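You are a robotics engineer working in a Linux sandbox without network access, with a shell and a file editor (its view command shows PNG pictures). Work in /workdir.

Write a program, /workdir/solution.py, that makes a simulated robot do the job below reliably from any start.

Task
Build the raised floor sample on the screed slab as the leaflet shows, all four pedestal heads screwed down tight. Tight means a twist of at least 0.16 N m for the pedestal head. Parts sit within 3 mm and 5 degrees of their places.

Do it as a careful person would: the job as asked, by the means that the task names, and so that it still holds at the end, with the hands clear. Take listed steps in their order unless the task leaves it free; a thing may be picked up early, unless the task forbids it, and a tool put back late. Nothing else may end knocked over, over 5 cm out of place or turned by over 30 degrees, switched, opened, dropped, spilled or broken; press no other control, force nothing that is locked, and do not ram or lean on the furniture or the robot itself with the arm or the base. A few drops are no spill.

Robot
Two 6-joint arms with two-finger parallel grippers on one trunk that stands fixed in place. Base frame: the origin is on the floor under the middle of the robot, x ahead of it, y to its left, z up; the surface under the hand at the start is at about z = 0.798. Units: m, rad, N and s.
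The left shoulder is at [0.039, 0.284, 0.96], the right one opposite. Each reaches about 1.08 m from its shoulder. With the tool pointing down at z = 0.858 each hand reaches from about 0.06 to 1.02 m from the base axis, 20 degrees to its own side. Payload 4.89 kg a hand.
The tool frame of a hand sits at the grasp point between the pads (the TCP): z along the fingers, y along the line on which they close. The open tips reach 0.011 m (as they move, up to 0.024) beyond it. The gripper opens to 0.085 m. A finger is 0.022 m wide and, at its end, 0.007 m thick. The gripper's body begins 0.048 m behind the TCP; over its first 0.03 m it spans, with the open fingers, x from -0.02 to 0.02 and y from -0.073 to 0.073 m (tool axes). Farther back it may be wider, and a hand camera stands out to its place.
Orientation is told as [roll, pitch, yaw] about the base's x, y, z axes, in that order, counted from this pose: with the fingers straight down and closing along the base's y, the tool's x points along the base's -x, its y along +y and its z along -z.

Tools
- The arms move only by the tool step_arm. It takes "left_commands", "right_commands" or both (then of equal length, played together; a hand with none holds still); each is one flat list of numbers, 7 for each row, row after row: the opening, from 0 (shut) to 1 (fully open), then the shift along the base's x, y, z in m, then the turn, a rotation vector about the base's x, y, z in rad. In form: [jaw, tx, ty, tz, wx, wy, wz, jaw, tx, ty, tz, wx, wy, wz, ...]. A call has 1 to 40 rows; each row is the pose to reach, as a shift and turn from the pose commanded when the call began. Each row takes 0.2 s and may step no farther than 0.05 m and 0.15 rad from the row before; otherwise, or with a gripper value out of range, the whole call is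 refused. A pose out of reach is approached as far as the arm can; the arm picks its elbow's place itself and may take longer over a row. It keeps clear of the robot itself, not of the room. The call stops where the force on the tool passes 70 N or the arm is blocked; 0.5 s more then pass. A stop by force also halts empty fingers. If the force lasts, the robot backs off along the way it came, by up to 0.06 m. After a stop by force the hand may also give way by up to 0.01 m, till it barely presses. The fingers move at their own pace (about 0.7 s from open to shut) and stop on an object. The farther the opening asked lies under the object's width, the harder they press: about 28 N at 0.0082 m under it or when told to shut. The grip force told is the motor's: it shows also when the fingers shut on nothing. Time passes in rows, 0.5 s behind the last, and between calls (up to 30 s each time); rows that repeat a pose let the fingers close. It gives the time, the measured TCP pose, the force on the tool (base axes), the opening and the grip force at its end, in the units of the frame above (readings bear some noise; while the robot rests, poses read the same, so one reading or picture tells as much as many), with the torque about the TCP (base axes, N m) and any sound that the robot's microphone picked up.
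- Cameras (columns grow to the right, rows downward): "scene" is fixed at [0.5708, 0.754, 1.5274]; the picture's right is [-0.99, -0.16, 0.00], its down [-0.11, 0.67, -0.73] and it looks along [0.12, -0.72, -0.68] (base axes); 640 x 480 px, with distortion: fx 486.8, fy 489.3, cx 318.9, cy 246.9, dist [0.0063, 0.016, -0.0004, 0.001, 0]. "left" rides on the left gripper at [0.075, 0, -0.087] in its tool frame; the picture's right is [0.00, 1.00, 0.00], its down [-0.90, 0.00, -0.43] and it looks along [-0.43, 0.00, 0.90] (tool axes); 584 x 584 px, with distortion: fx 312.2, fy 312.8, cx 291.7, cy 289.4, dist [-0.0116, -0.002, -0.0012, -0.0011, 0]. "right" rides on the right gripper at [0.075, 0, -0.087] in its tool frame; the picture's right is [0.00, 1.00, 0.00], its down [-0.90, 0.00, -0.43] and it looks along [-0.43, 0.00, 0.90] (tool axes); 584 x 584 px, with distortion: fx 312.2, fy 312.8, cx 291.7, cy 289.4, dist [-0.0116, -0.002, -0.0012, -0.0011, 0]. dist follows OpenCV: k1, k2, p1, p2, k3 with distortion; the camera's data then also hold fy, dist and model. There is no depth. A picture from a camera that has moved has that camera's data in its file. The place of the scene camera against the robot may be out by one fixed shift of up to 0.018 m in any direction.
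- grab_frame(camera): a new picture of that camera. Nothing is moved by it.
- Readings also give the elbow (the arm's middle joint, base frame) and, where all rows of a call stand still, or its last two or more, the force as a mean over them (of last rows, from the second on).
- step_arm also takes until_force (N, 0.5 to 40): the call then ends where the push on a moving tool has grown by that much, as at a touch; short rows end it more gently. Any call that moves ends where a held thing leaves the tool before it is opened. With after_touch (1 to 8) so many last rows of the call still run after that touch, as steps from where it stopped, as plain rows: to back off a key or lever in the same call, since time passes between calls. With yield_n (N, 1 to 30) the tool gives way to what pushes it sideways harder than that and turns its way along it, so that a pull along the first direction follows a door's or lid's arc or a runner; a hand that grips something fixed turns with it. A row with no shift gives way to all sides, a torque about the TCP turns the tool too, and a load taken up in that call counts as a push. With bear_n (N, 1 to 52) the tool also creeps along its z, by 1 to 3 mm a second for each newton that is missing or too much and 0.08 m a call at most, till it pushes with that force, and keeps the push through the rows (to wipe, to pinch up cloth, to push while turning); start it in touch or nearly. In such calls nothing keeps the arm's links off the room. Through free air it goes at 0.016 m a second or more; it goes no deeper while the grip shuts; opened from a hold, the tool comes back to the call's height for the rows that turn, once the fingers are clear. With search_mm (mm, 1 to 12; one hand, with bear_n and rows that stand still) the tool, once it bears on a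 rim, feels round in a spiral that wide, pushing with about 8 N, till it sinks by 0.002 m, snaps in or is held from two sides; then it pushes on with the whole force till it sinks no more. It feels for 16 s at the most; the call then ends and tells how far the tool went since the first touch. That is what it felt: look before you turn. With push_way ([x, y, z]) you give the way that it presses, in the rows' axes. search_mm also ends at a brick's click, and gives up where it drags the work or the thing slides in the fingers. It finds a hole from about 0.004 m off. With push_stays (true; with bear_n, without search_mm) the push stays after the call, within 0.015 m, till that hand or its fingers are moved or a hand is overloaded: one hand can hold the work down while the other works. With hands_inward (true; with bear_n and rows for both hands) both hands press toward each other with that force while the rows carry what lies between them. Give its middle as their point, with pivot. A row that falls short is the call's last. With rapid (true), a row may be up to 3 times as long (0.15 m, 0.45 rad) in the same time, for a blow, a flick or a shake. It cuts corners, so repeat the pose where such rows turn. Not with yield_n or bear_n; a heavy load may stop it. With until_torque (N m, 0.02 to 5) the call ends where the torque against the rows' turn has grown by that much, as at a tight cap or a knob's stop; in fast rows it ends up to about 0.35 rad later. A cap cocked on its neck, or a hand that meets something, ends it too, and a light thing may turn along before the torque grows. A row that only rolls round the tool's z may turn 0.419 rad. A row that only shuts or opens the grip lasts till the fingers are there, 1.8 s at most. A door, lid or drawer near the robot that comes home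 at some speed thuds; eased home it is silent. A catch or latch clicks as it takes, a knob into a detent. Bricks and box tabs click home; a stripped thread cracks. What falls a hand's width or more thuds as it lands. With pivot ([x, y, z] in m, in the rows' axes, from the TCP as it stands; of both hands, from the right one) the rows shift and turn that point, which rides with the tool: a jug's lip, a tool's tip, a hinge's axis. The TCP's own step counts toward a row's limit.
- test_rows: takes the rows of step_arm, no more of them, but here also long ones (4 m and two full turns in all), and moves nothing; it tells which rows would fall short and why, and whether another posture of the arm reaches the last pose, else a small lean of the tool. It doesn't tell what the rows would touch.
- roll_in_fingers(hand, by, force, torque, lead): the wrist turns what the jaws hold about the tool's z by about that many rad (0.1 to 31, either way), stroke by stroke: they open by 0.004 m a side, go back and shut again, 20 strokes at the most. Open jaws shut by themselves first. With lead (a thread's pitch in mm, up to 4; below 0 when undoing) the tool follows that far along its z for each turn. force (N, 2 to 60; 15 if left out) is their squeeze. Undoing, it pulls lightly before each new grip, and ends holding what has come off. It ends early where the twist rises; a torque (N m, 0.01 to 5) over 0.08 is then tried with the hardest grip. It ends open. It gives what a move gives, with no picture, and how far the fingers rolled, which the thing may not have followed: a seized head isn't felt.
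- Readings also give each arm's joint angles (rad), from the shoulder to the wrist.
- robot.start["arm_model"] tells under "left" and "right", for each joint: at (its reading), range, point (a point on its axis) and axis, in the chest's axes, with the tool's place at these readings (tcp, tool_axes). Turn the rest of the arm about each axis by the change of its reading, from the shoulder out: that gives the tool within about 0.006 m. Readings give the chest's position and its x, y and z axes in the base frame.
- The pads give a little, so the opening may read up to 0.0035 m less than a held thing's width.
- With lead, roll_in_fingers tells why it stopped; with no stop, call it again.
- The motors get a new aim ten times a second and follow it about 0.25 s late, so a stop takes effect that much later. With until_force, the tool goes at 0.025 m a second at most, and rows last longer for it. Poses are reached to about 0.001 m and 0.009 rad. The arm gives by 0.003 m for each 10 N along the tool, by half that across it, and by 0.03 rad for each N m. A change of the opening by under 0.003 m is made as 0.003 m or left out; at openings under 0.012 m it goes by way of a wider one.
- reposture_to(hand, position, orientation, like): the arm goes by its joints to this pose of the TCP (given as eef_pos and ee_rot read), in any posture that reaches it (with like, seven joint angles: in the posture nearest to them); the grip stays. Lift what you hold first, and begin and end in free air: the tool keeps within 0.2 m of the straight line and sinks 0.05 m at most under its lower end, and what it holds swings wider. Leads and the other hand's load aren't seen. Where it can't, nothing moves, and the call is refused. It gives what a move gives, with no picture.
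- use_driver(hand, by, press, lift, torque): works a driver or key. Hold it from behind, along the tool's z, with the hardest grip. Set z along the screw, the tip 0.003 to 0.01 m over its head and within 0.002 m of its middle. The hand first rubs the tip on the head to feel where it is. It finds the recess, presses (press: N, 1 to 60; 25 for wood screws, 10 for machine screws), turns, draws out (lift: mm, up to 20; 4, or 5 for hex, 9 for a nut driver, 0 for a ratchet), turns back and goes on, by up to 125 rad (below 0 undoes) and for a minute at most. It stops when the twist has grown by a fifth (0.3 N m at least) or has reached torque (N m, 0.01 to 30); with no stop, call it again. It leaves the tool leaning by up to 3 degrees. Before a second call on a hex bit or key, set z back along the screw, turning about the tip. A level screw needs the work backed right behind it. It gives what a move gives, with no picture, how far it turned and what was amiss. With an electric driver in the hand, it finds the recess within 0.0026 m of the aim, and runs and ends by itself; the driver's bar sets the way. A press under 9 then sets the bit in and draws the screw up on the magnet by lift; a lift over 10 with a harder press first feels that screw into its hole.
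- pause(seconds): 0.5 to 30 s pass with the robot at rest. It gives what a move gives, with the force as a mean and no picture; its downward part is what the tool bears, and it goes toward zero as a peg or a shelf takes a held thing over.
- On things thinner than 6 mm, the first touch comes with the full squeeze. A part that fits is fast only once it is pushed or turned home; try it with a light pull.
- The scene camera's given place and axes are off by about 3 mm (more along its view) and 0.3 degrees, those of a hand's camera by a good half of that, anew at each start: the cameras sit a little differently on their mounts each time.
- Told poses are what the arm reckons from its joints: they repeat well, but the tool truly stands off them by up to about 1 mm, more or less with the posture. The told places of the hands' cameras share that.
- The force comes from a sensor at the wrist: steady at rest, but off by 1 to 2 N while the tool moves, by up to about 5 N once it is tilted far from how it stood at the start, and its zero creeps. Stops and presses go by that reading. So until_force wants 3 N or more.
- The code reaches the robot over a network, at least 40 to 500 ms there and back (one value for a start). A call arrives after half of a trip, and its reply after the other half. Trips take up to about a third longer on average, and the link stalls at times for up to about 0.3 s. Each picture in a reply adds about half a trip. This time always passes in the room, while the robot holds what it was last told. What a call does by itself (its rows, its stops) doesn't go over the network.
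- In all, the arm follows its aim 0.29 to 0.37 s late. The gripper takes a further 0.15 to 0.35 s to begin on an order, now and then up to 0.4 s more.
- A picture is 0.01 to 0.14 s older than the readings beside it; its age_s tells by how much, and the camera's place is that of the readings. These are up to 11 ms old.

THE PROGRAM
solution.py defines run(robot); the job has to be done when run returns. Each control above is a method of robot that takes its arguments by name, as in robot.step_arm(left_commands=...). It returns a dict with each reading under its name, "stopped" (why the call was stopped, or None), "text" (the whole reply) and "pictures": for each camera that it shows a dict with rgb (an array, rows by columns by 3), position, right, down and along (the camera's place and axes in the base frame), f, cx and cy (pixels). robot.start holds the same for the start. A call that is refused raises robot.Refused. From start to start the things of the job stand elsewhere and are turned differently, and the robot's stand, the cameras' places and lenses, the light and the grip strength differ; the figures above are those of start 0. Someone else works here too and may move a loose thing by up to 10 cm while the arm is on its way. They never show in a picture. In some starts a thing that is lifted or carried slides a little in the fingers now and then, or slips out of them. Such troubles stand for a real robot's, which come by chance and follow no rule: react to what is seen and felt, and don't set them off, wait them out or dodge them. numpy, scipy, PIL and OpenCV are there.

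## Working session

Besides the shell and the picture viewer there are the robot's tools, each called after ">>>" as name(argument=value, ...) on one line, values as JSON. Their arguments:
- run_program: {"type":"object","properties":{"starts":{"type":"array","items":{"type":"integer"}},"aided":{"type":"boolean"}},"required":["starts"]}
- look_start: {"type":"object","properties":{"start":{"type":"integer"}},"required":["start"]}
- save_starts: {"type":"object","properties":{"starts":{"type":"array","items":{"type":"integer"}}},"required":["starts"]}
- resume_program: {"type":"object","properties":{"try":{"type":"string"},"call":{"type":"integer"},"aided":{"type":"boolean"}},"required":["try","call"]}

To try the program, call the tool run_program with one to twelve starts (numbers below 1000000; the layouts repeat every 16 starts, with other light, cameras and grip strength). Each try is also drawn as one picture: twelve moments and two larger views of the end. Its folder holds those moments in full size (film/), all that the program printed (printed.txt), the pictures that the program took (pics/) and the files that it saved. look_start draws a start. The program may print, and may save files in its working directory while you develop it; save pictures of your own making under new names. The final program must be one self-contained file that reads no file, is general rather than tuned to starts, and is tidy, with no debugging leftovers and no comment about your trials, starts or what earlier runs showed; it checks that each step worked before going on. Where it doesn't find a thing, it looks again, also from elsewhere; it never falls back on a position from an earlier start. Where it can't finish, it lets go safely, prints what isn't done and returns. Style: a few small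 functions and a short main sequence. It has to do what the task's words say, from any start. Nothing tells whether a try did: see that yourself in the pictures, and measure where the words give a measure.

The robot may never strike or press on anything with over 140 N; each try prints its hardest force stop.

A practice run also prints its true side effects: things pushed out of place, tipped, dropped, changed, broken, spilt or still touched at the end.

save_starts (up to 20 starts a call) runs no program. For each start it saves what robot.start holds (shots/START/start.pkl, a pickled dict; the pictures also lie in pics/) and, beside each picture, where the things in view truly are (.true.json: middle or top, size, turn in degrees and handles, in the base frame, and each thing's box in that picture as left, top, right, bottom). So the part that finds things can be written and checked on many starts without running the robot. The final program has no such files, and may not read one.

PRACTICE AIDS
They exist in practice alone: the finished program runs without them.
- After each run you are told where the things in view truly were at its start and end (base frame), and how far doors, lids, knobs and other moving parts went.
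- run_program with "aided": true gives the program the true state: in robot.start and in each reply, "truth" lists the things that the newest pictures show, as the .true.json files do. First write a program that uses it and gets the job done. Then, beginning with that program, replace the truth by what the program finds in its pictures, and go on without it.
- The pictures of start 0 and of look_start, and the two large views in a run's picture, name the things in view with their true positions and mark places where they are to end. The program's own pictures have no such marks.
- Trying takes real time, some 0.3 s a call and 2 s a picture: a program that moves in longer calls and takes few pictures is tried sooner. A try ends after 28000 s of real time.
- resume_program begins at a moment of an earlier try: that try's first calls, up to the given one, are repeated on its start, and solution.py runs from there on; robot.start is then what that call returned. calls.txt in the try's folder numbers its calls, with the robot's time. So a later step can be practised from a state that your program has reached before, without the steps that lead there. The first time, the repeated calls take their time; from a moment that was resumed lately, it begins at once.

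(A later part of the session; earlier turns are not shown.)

View /workdir/my/scenes0.png

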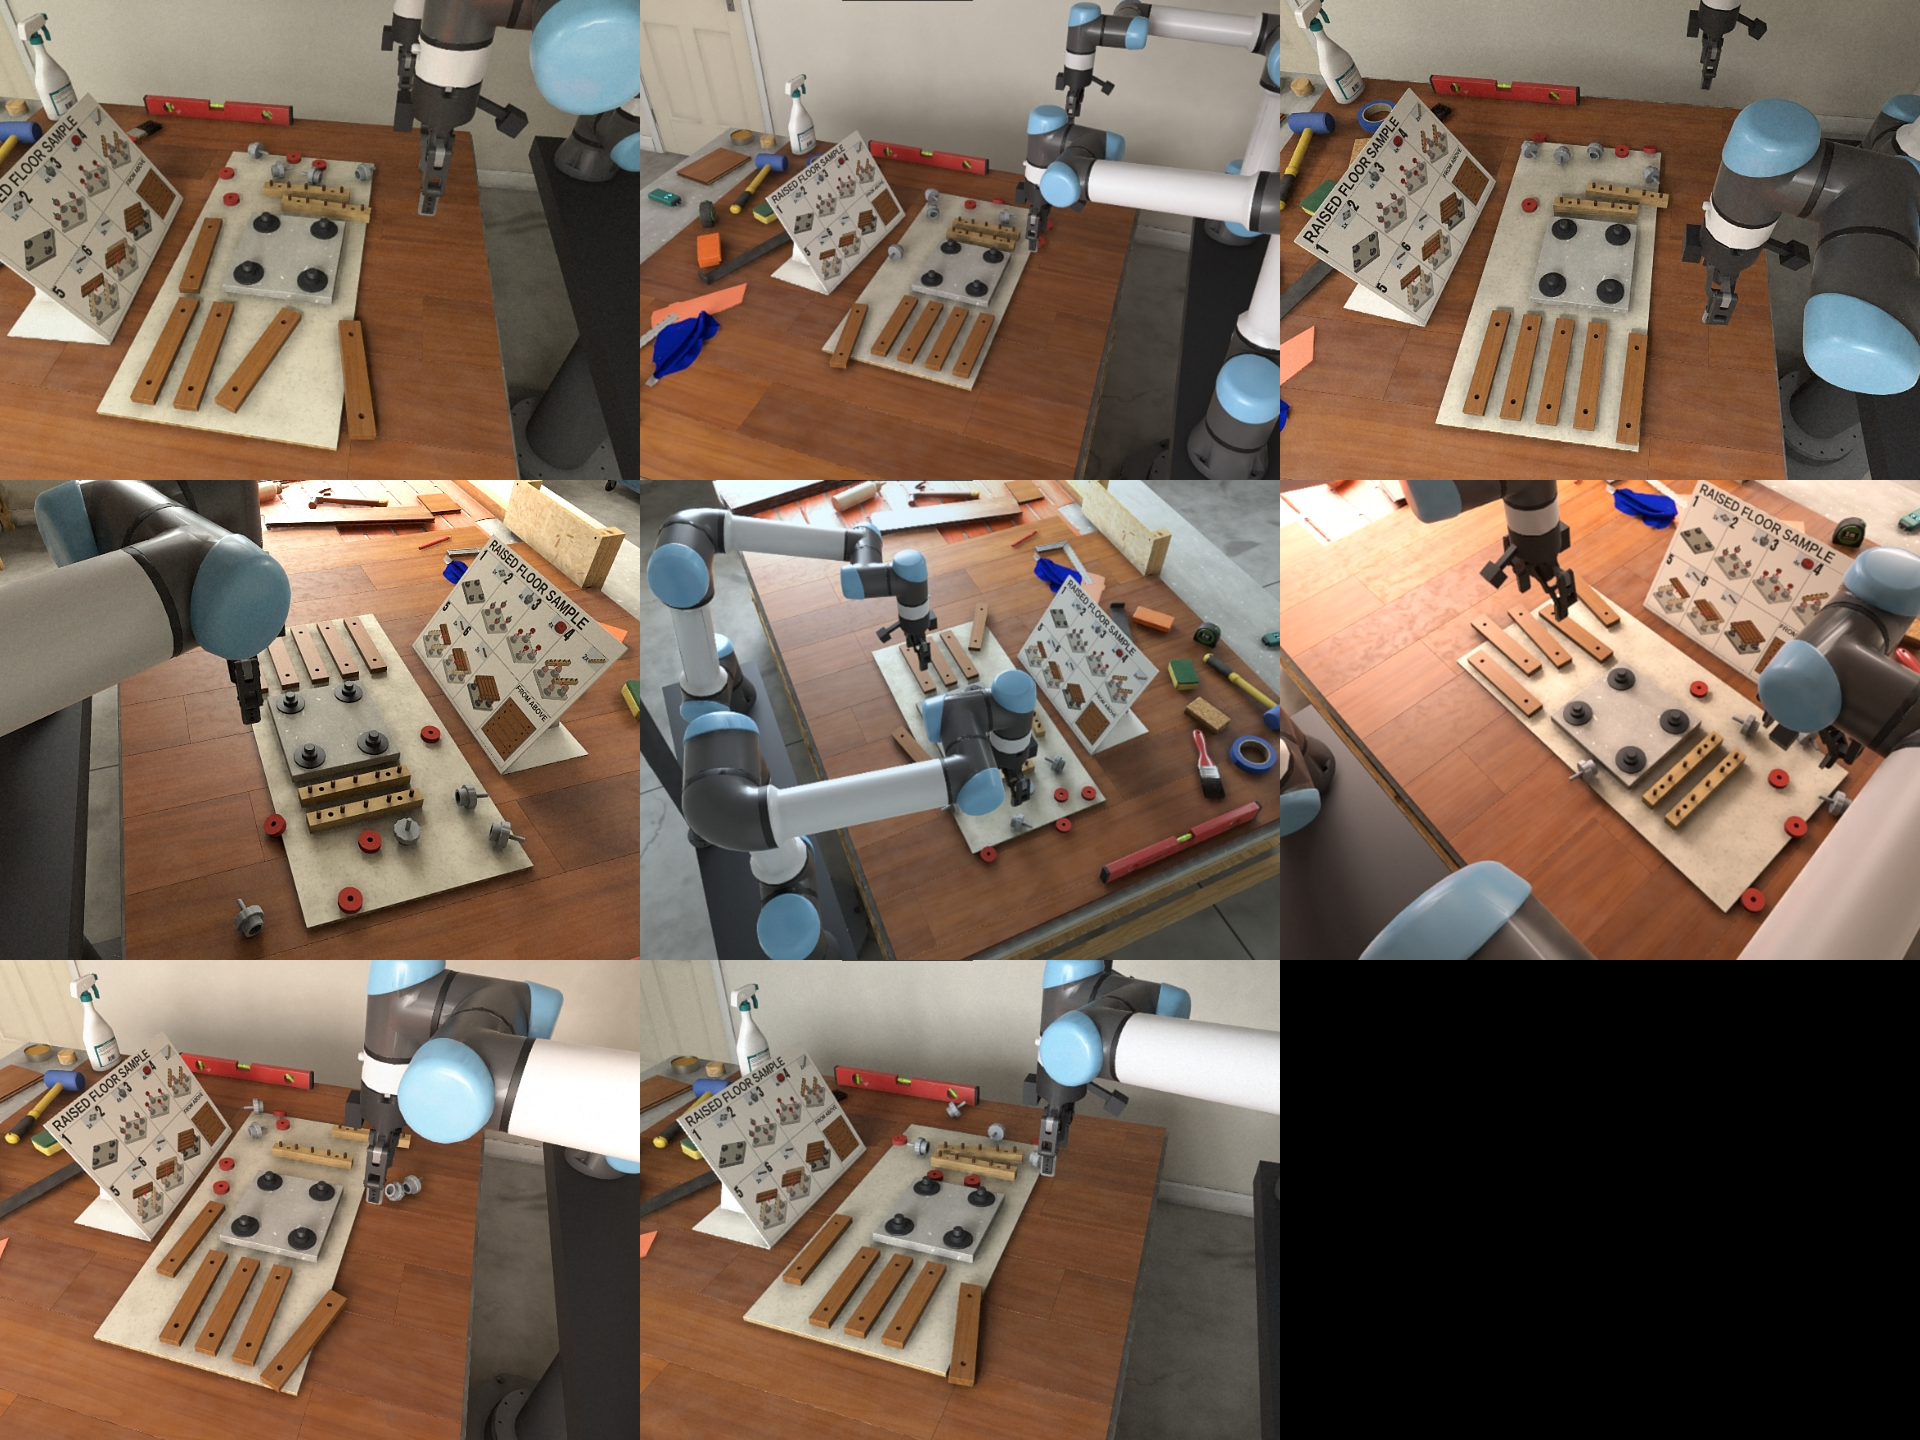

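View /workdir/my/scenes1.png

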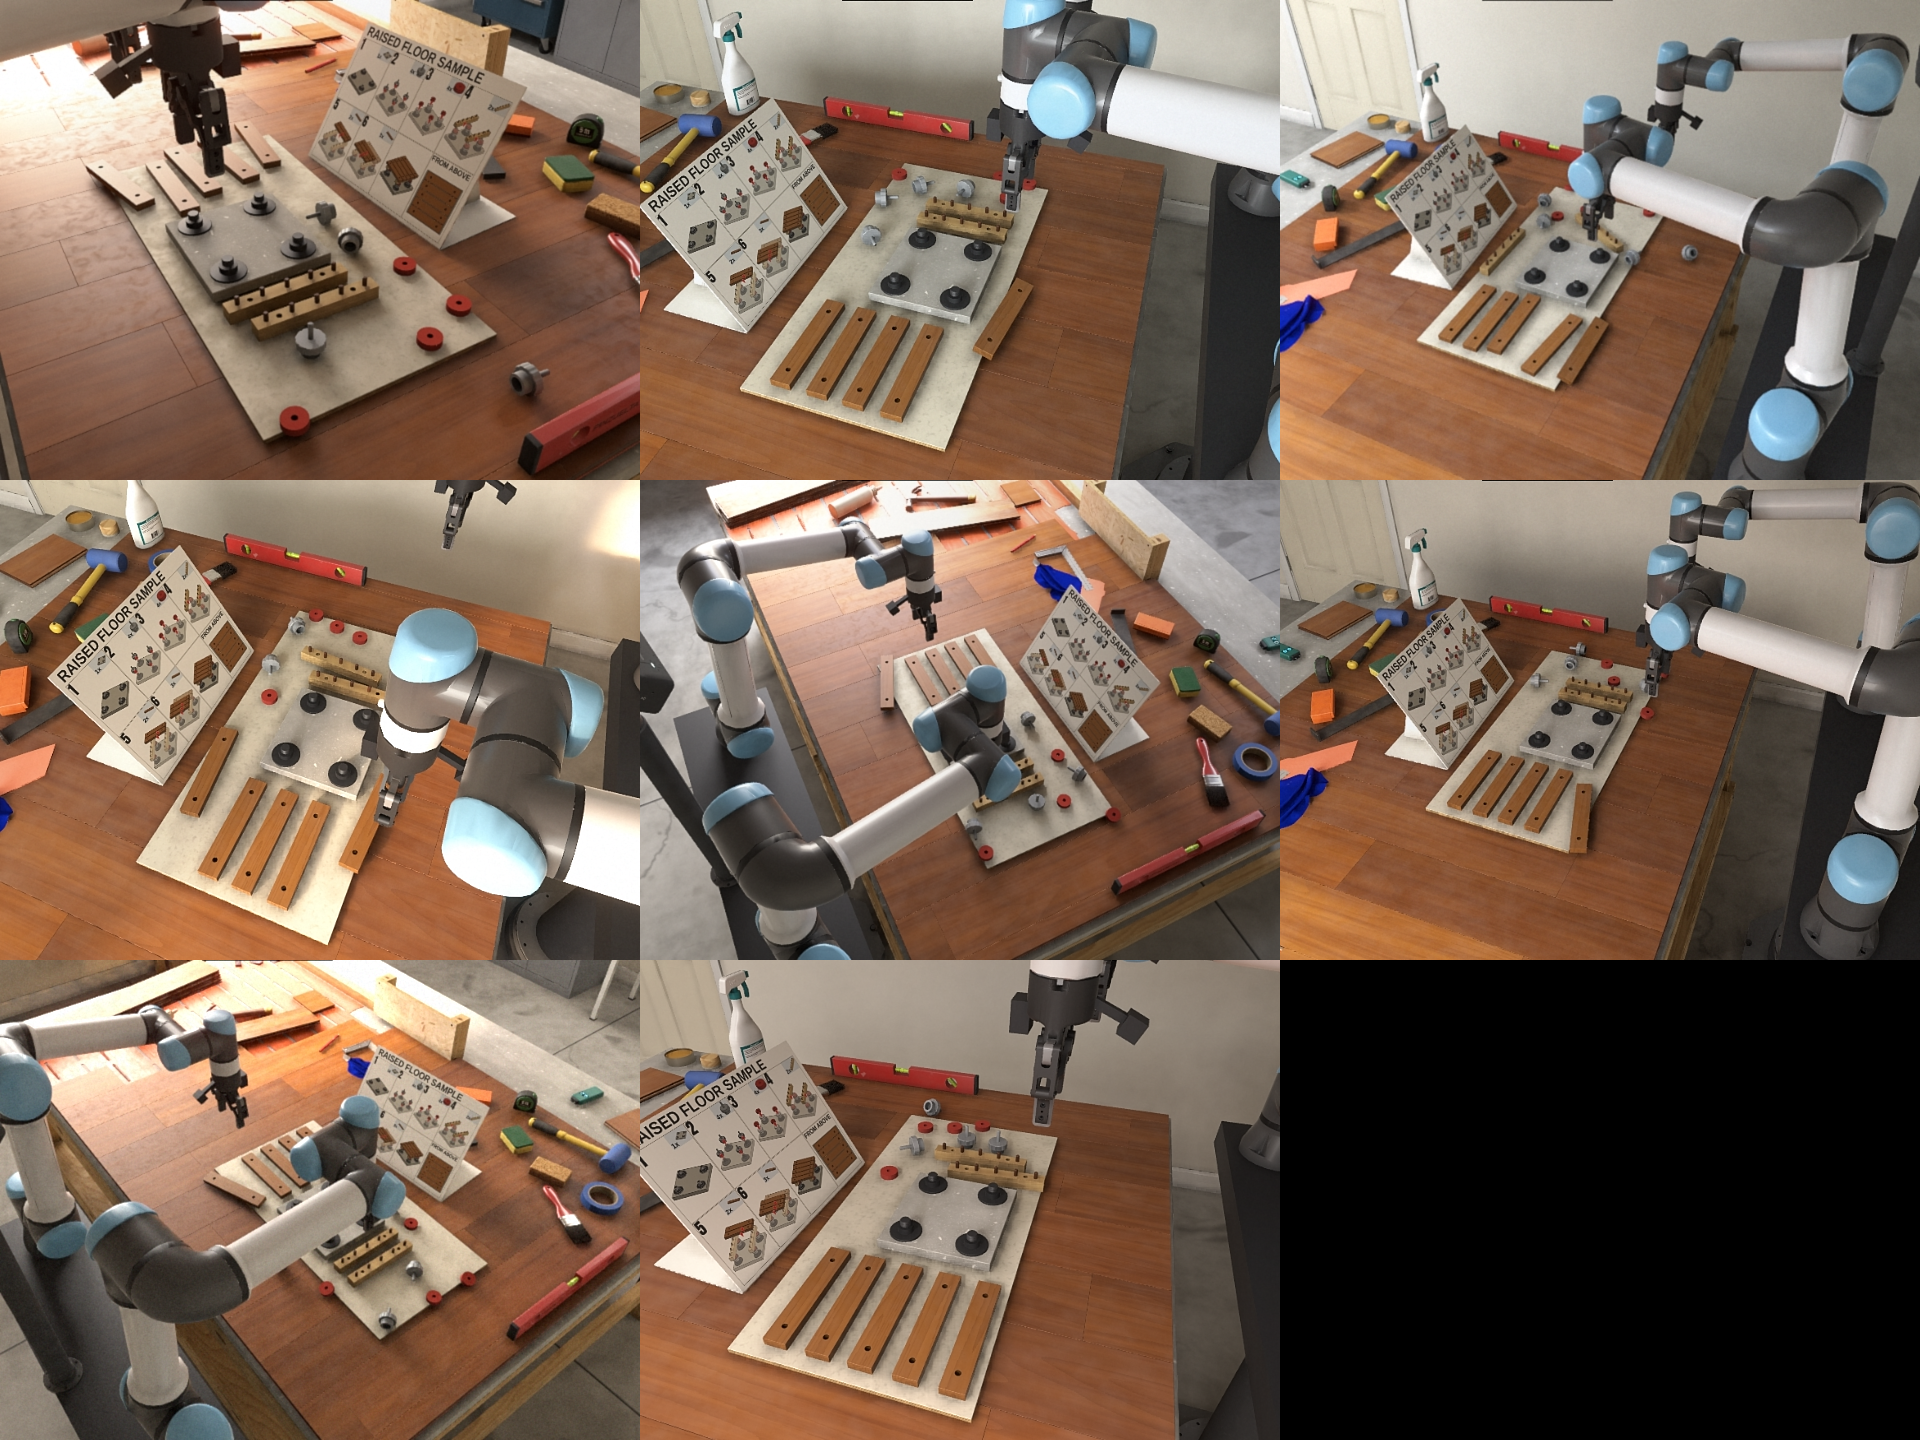

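```bash
cd /workdir; mkdir -p dev; cat > dev/lib0.py <<'E'
import numpy as np, cv2, pickle, time, os
from scipy.spatial.transform import Rotation as Rot

DOWN = np.diag([-1.0, 1.0, -1.0])

def rpy(r, p, y):
    return Rot.from_euler('xyz', [r, p, y]).as_matrix() @ DOWN

class Arm:
    def __init__(s, robot, side):
        s.robot, s.side = robot, side
        s.take(robot.start)
        s.jaw = min(1.0, s.width / 0.085)
        s.cp, s.cR = s.p.copy(), s.R.copy()
    def take(s, r):
        s.last = r
        s.p = np.array(r[s.side + '_eef_pos']); s.R = rpy(*r[s.side + '_ee_rot'])
        s.f = np.array(r[s.side + '_contact_force']); s.m = np.array(r[s.side + '_moment'])
        s.width = r[s.side + '_gripper_width']; s.q = r[s.side + '_joint angles']
    def rows(s, poses, step=0.04, turn=0.13):
        out = []; p0, R0 = s.cp, s.cR
        for p, R, jaw in poses:
            w = Rot.from_matrix(R @ R0.T).as_rotvec()
            n = max(1, int(np.ceil(max(np.linalg.norm(p - p0) / step, np.linalg.norm(w) / turn))))
            for i in range(1, n + 1):
                out.append((p0 + (p - p0) * i / n, Rot.from_rotvec(w * i / n).as_matrix() @ R0, jaw))
            p0, R0 = p, R
        return out
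    def go(s, p=None, R=None, jaw=None, step=0.04, turn=0.13, hold=0, **kw):
        p = s.cp if p is None else np.array(p, float); R = s.cR if R is None else R
        s.jaw = s.jaw if jaw is None else jaw
        rows = s.rows([(p, R, s.jaw)] * (1 + hold), step, turn)
        return s.play(rows, **kw)
    def play(s, rows, **kw):
        while rows:
            k = 40
            while np.linalg.norm(Rot.from_matrix(rows[:k][-1][1] @ s.cR.T).as_rotvec()) > 3 or any(np.linalg.norm(Rot.from_matrix(r[1] @ s.cR.T).as_rotvec()) > 3 for r in rows[:k]): k -= 1
            part, rows = rows[:k], rows[k:]
            flat = []
            for p, R, jaw in part:
                flat += [float(jaw), *map(float, p - s.cp), *map(float, Rot.from_matrix(R @ s.cR.T).as_rotvec())]
            r = s.robot.step_arm(**{s.side + '_commands': flat}, **kw)
            s.take(r)
            if r['stopped'] or kw:
                s.cp, s.cR = s.p.copy(), s.R.copy()
                if r['stopped']: break
            else:
                s.cp, s.cR = part[-1][0], part[-1][1]
        return r
    def pic(s):
        return s.robot.grab_frame(camera=s.side)['pictures'][s.side]

def keep(name, pic):
    cv2.imwrite(name + '.png', pic['rgb'][..., ::-1])
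    pickle.dump(pic, open(name + '.pkl', 'wb'))
E
cat > dev/e1.py <<'E'
def run(robot):
    print(os.getcwd(), os.listdir('.'))
    print(robot.start.get('truth'))
    L, R = Arm(robot, 'left'), Arm(robot, 'right')
    r = L.go([0.72, 0.15, 1.10], rpy(0, -0.9, 0)); print(r['text'], r.keys(), r['pictures'].keys())
    keep('leaf0', L.pic())
    for i, y in enumerate([0.16, 0.05, -0.06]):
        for j, (z, x) in enumerate([(1.12, 0.98), (0.98, 0.93)]):
            r = L.go([x, y, z], rpy(0, -1.1, 0)); print(L.p, r['stopped'])
            keep(f'leaf{i}{j}', L.pic())
    L.go([0.6, 0.25, 1.1], rpy(0, 0, 0))
    L.go([0.75, 0.05, 0.98], rpy(0, 0, 0)); keep('slab0', L.pic())
    L.go([0.70, 0.12, 0.90], rpy(0, 0, 0)); keep('slab1', L.pic())
    L.go([0.80, 0.3, 0.92], rpy(0, 0, 0)); keep('board', L.pic())
    L.go([0.5, 0.35, 1.1], rpy(0, 0, 0))
    R.go([0.80, -0.2, 0.95], rpy(0, 0, 0)); keep('parts0', R.pic())
    R.go([0.78, -0.23, 0.89], rpy(0, 0, 0)); keep('parts1', R.pic())
    R.go([0.75, -0.14, 0.89], rpy(0, 0, 0)); keep('parts2', R.pic())
    R.go([0.64, -0.26, 0.89], rpy(0, 0, 0)); keep('parts3', R.pic())
    r = robot.grab_frame(camera='scene'); print(r['text'], r.keys())
E
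cat dev/lib0.py dev/e1.py > solution.py
```

```text
(no output)
```

>>> run_program(starts=[0], aided=true)

```text
start 0: the program ran to its end; ended at 41 s after 31 calls; force stops 0; side effects: none; picture: runs/002_start0/film.png
truly, at the start (base frame, m): rubber pad middle [0.812, -0.313, 0.813], turned 10.0 degrees; rubber pad middle [0.741, -0.29, 0.813], turned -57.0 degrees; rubber pad middle [0.966, -0.219, 0.813], turned -73.0 degrees; rubber pad middle [0.924, -0.118, 0.813], turned 140.0 degrees; pegged batten middle [0.698, -0.109, 0.826], turned 86.0 degrees; pegged batten middle [0.752, -0.162, 0.826], turned -90.0 degrees; drilled floorboard middle [0.588, 0.306, 0.812], turned 102.0 degrees; drilled floorboard middle [0.749, 0.296, 0.814], turned -109.0 degrees; drilled floorboard middle [0.931, 0.069, 0.814], turned -85.0 degrees; drilled floorboard middle [0.844, 0.302, 0.814], turned -90.0 degrees; drilled floorboard middle [0.913, 0.302, 0.814], turned -91.0 degrees; pedestal head middle [0.618, -0.259, 0.829], turned 41.0 degrees; pedestal head middle [0.752, -0.222, 0.829], turned 168.0 degrees; pedestal head middle [0.824, -0.235, 0.829], turned 28.0 degrees; pedestal head middle [0.901, -0.307, 0.829], turned -20.0 degrees; screed slab middle [0.752, 0.05, 0.832], turned -90.0 degrees
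truly, at the end (base frame, m): rubber pad middle [0.812, -0.313, 0.813], turned 10.0 degrees; rubber pad middle [0.741, -0.29, 0.813], turned -57.0 degrees; rubber pad middle [0.966, -0.219, 0.813], turned -73.0 degrees; rubber pad middle [0.924, -0.118, 0.813], turned 140.0 degrees; pegged batten middle [0.698, -0.109, 0.826], turned 86.0 degrees; pegged batten middle [0.752, -0.162, 0.826], turned -90.0 degrees; drilled floorboard middle [0.588, 0.306, 0.812], turned 102.0 degrees; drilled floorboard middle [0.749, 0.296, 0.814], turned -109.0 degrees; drilled floorboard middle [0.931, 0.069, 0.814], turned -85.0 degrees; drilled floorboard middle [0.844, 0.302, 0.814], turned -90.0 degrees; drilled floorboard middle [0.913, 0.302, 0.814], turned -91.0 degrees; pedestal head middle [0.618, -0.259, 0.829], turned 41.0 degrees; pedestal head middle [0.752, -0.222, 0.829], turned 168.0 degrees; pedestal head middle [0.824, -0.235, 0.829], turned 28.0 degrees; pedestal head middle [0.901, -0.307, 0.829], turned -20.0 degrees; screed slab middle [0.752, 0.05, 0.832], turned -90.0 degrees
 'drilled floorboard', 'centre': [0.844, 0.302, 0.814], 'size': [0.21, 0.039, 0.015], 'yaw': -90.0, 'tilt': 0, 'foot_top_z': [0.807, 0.822]}, {'name': 'drilled floorboard', 'centre': [0.913, 0.302, 0.814], 'size': [0.21, 0.039, 0.015], 'yaw': -91.0, 'tilt': 0, 'foot_top_z': [0.807, 0.822]}, {'name': 'pedestal head', 'centre': [0.618, -0.259, 0.829], 'size': [0.044, 0.044, 0.054], 'yaw': 41.0, 'tilt': 90, 'foot_top_z': [0.807, 0.851]}, {'name': 'pedestal head', 'centre': [0.752, -0.222, 0.829], 'size': [0.044, 0.044, 0.054], 'yaw': 168.0, 'tilt': 90, 'foot_top_z': [0.807, 0.851]}, {'name': 'pedestal head', 'centre': [0.824, -0.235, 0.829], 'size': [0.044, 0.044, 0.054], 'yaw': 28.0, 'tilt':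 90, 'foot_top_z': [0.807, 0.851]}, {'name': 'pedestal head', 'centre': [0.901, -0.307, 0.829], 'size': [0.044, 0.044, 0.054], 'yaw': -20.0, 'tilt': 90, 'foot_top_z': [0.807, 0.851]}, {'name': 'screed slab', 'centre': [0.752, 0.05, 0.832], 'size': [0.224, 0.212, 0.05], 'yaw': -90.0, 'tilt': 0, 'foot_top_z': [0.807, 0.857]}]
clock: 2.2
left_eef_pos: [0.7195, 0.1499, 1.1003]
left_ee_rot: [0.005, -0.894, 0.0]
left_contact_force: [0.0, -3.7, 3.4]
left_moment: [0.37, 0.41, 0.37]
left_gripper_width: 0.0852
left_finger_force: 0.0
left_joint angles: [0.274, 0.288, 0.0, 1.796, 2.96, 1.789, 0.175]
left_elbow: [0.175, 0.381, 1.367]
right_eef_pos: [0.5533, -0.2207, 1.0626]
right_ee_rot: [0.0, 0.0, 0.0]
right_contact_force: [0.2, -0.2, -0.1]
right_moment: [0.02, 0.01, 0.0]
right_gripper_width: 0.0852
right_finger_force: 0.0
right_joint angles: [0.129, 0.073, 0.0, 1.702, 1.775, 1.571, 0.129]
right_elbow: [0.0901, -0.4091, 1.3839]
left joints allow a turn about the tool's z of: [3.142, -2.793]
chest position: [0.0, -0.0001, 0.9599]
chest axes: [[1.0, -0.0001, 0.0], [0.0001, 1.0, 0.0], [0.0, 0.0, 1.0]] dict_keys(['stopped', 'text', 'clock', 'left_eef_pos', 'left_ee_rot', 'left_contact_force', 'left_moment', 'left_gripper_width', 'left_finger_force', 'left_joint angles', 'left_elbow', 'right_eef_pos', 'right_ee_rot', 'right_contact_force', 'right_moment', 'right_gripper_width', 'right_finger_force', 'right_joint angles', 'right_elbow', "left joints allow a turn about the tool's z of", 'chest position', 'chest axes', 'truth', 'pictures']) dict_keys([])
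[0.9796 0.1599 1.1202] None
[0.9296 0.1597 0.9803] None
[0.9797 0.0505 1.1201] None
[0.9295 0.0506 0.9798] None
[ 0.9802 -0.0597  1.1194] None
[ 0.9298 -0.0596  0.9799] None
taken dict_keys(['stopped', 'text', 'taken', 'truth', 'pictures'])
```

```bash
cd /workdir; ls runs/002_start0 runs/002_start0/*/; head -c 400 runs/002_start0/printed.txt; cat runs/002_start0/calls.txt | head -20
```

```text
runs/002_start0:
board.pkl
board.png
calls.txt
film
film.png
leaf0.pkl
leaf0.png
leaf00.pkl
leaf00.png
leaf01.pkl
leaf01.png
leaf10.pkl
leaf10.png
leaf11.pkl
leaf11.png
leaf20.pkl
leaf20.png
leaf21.pkl
leaf21.png
parts0.pkl
parts0.png
parts1.pkl
parts1.png
parts2.pkl
parts2.png
parts3.pkl
parts3.png
pics
printed.txt
slab0.pkl
slab0.png
slab1.pkl
slab1.png
solution.py

runs/002_start0/film/:
00_0s.png
01_7s.png
02_7s.png
03_13s.png
04_19s.png
05_25s.png
06_25s.png
07_30s.png
08_36s.png
09_40s.png
10_40s.png
11_41s.png

runs/002_start0/pics/:
000_left.json
000_left.png
000_right.json
000_right.png
000_scene.json
000_scene.png
002_left.json
002_left.png
004_left.json
004_left.png
007_left.json
007_left.png
009_left.json
009_left.png
011_left.json
011_left.png
014_left.json
014_left.png
016_left.json
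016_left.png
020_left.json
020_left.png
023_left.json
023_left.png
025_left.json
025_left.png
029_right.json
029_right.png
032_right.json
032_right.png
034_right.json
034_right.png
036_right.json
036_right.png
037_scene.json
037_scene.png
/workdir/runs/002_start0 ['.link', 'solution.py', 'printed.txt', 'pics']
[{'name': 'rubber pad', 'centre': [0.812, -0.313, 0.813], 'size': [0.038, 0.038, 0.012], 'yaw': 10.0, 'tilt': 0, 'foot_top_z': [0.807, 0.819]}, {'name': 'rubber pad', 'centre': [0.741, -0.29, 0.813], 'size': [0.038, 0.038, 0.012], 'yaw': -57.0, 'tilt': 0, 'foot_top_z': [0.807, 0.819]}, {'name': 'rubber pad', 'centre': [0.966,1 2.2 s step_arm
2 2.4 s grab_frame
3 4.8 s step_arm
4 5.0 s grab_frame
5 6.8 s step_arm
6 7.0 s grab_frame
7 9.1 s step_arm
8 9.3 s grab_frame
9 11.1 s step_arm
10 11.3 s grab_frame
11 13.3 s step_arm
12 13.5 s grab_frame
13 15.3 s step_arm
14 15.5 s grab_frame
15 18.9 s step_arm
16 22.0 s step_arm
17 22.2 s grab_frame
18 24.7 s step_arm
19 24.9 s grab_frame
20 27.1 s step_arm
```

```bash
cd /workdir; cat > dev/mont.py <<'E'
import sys, cv2, numpy as np
def mont(files, out, cols=3, scale=1.0, rot=False):
    ims=[cv2.imread(f) if isinstance(f,str) else f for f in files]
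    if rot: ims=[i[::-1,::-1] for i in ims]
    ims=[cv2.resize(i,None,fx=scale,fy=scale,interpolation=cv2.INTER_CUBIC if scale>1 else cv2.INTER_AREA) for i in ims]
    h=max(i.shape[0] for i in ims); w=max(i.shape[1] for i in ims)
    W=np.zeros((h*((len(ims)+cols-1)//cols),w*cols,3),np.uint8)
    for k,i in enumerate(ims): W[(k//cols)*h:(k//cols)*h+i.shape[0],(k%cols)*w:(k%cols)*w+i.shape[1]]=i
    cv2.imwrite(out,W)
if __name__=='__main__':
    mont(sys.argv[5:],sys.argv[1],int(sys.argv[2]),float(sys.argv[3]),int(sys.argv[4]))
E
cd runs/002_start0; python3 ../../dev/mont.py ../../my/a.png 3 1 1 leaf00.png leaf10.png leaf20.png leaf01.png leaf11.png leaf21.png;  python3 ../../dev/mont.py ../../my/b.png 3 1 0 slab0.png slab1.png board.png parts1.png parts2.png parts3.png
```

```text
(no output)
```

View /workdir/my/a.png

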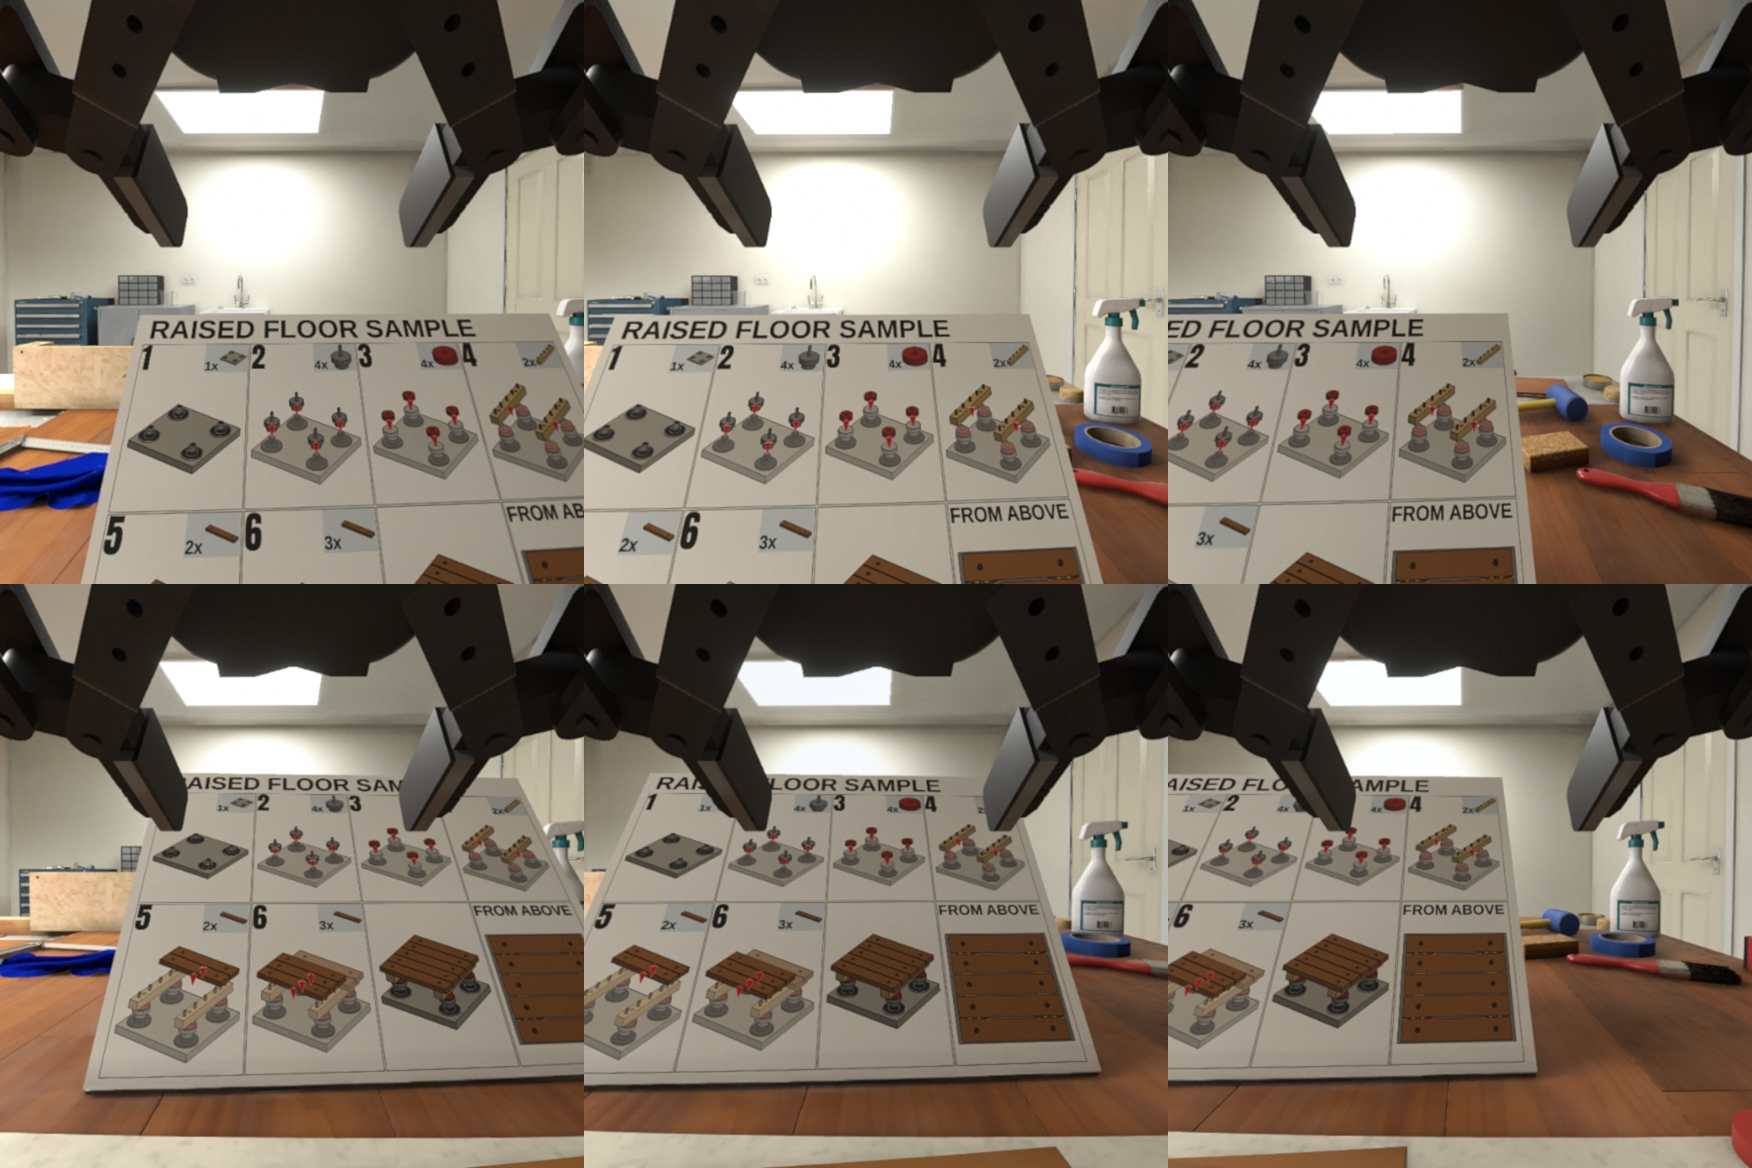

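View /workdir/my/b.png

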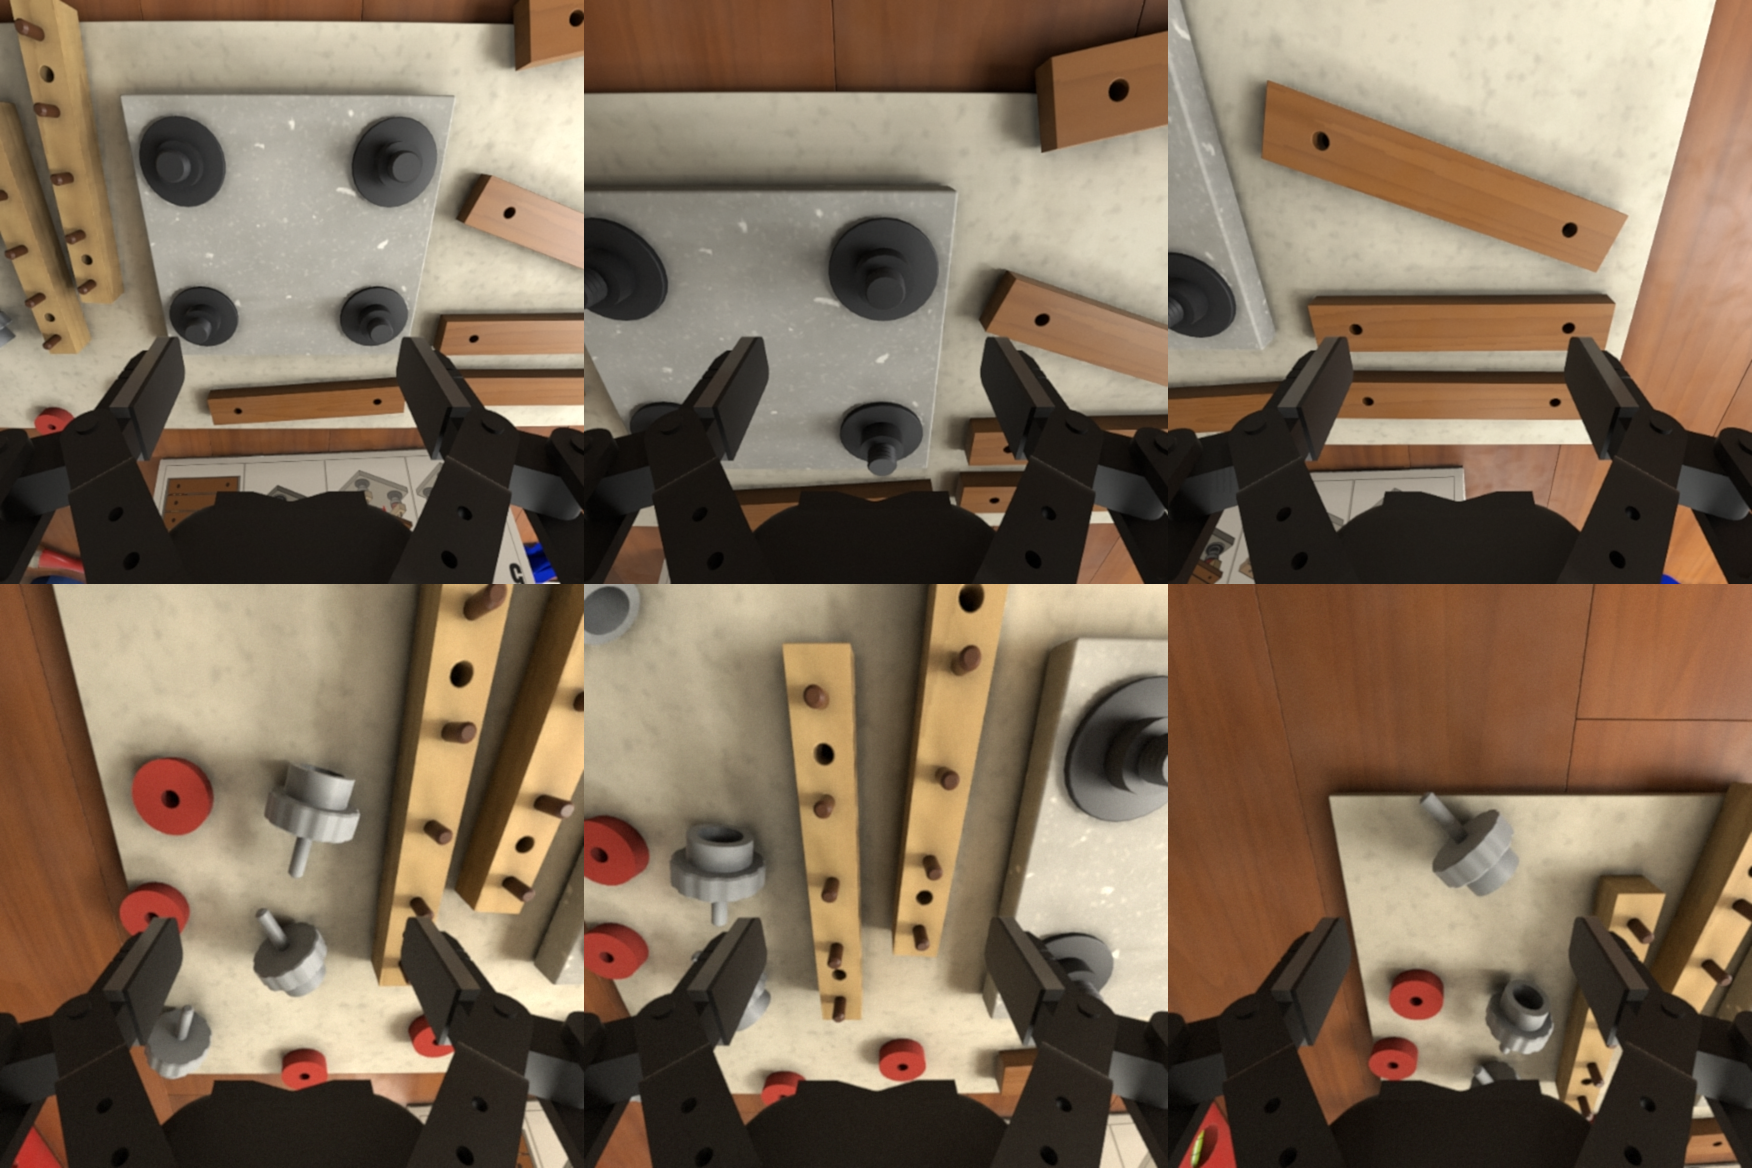

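View /workdir/runs/002_start0/film.png

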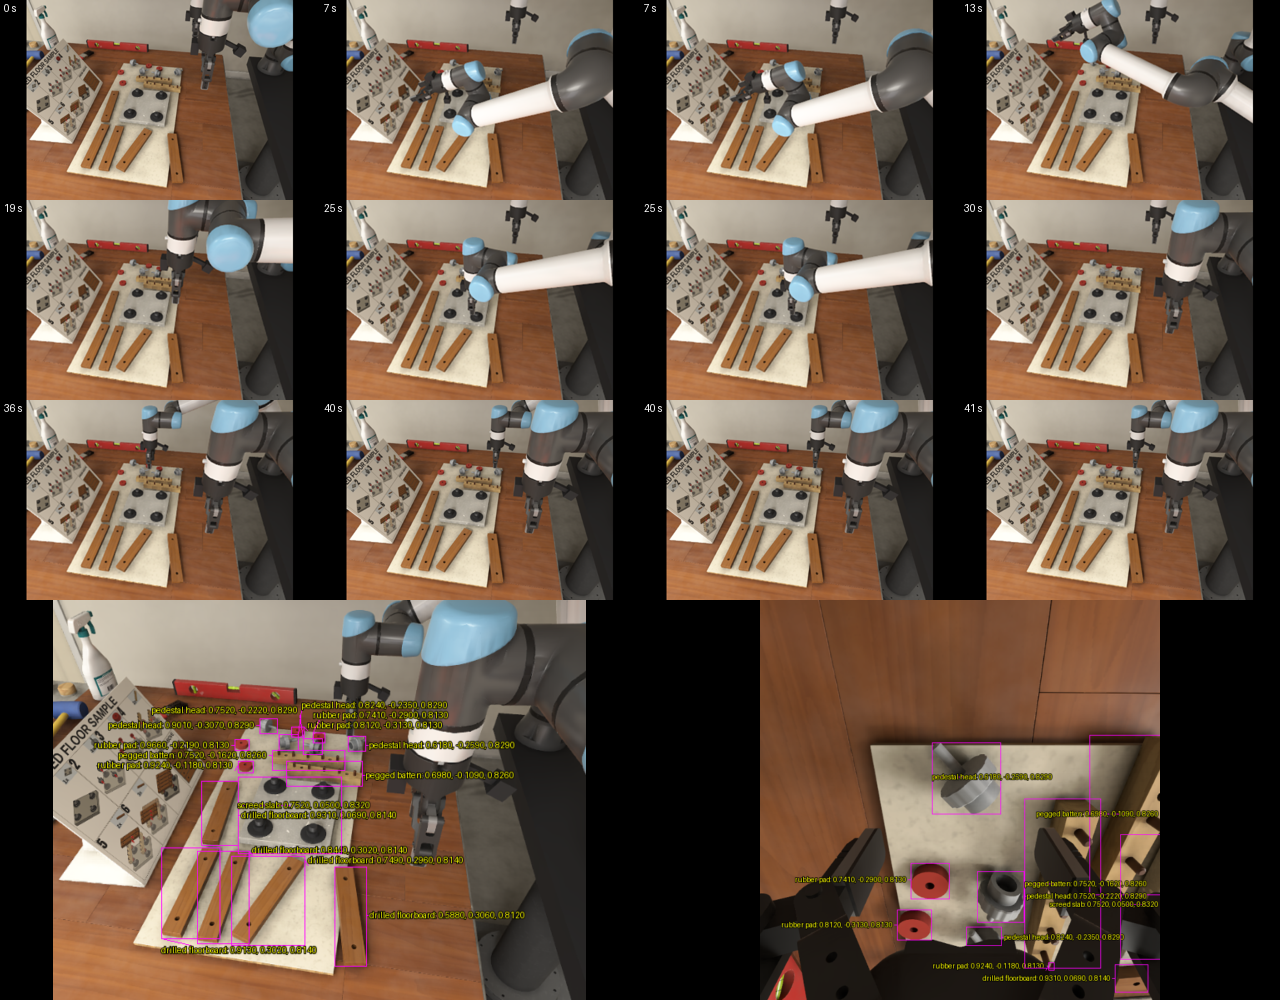

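```bash
cd /workdir; python3 -c "
import cv2,numpy as np
a=cv2.imread('runs/002_start0/leaf01.png')[::-1,::-1][300:500,80:584]
b=cv2.imread('runs/002_start0/leaf11.png')[::-1,::-1][300:500,20:524]
c=cv2.imread('runs/002_start0/leaf10.png')[::-1,::-1][330:500,0:504]
cv2.imwrite('my/a.png',cv2.resize(np.vstack([c,a,b]),None,fx=3,fy=3,interpolation=cv2.INTER_CUBIC))"
```

```text
(no output)
```

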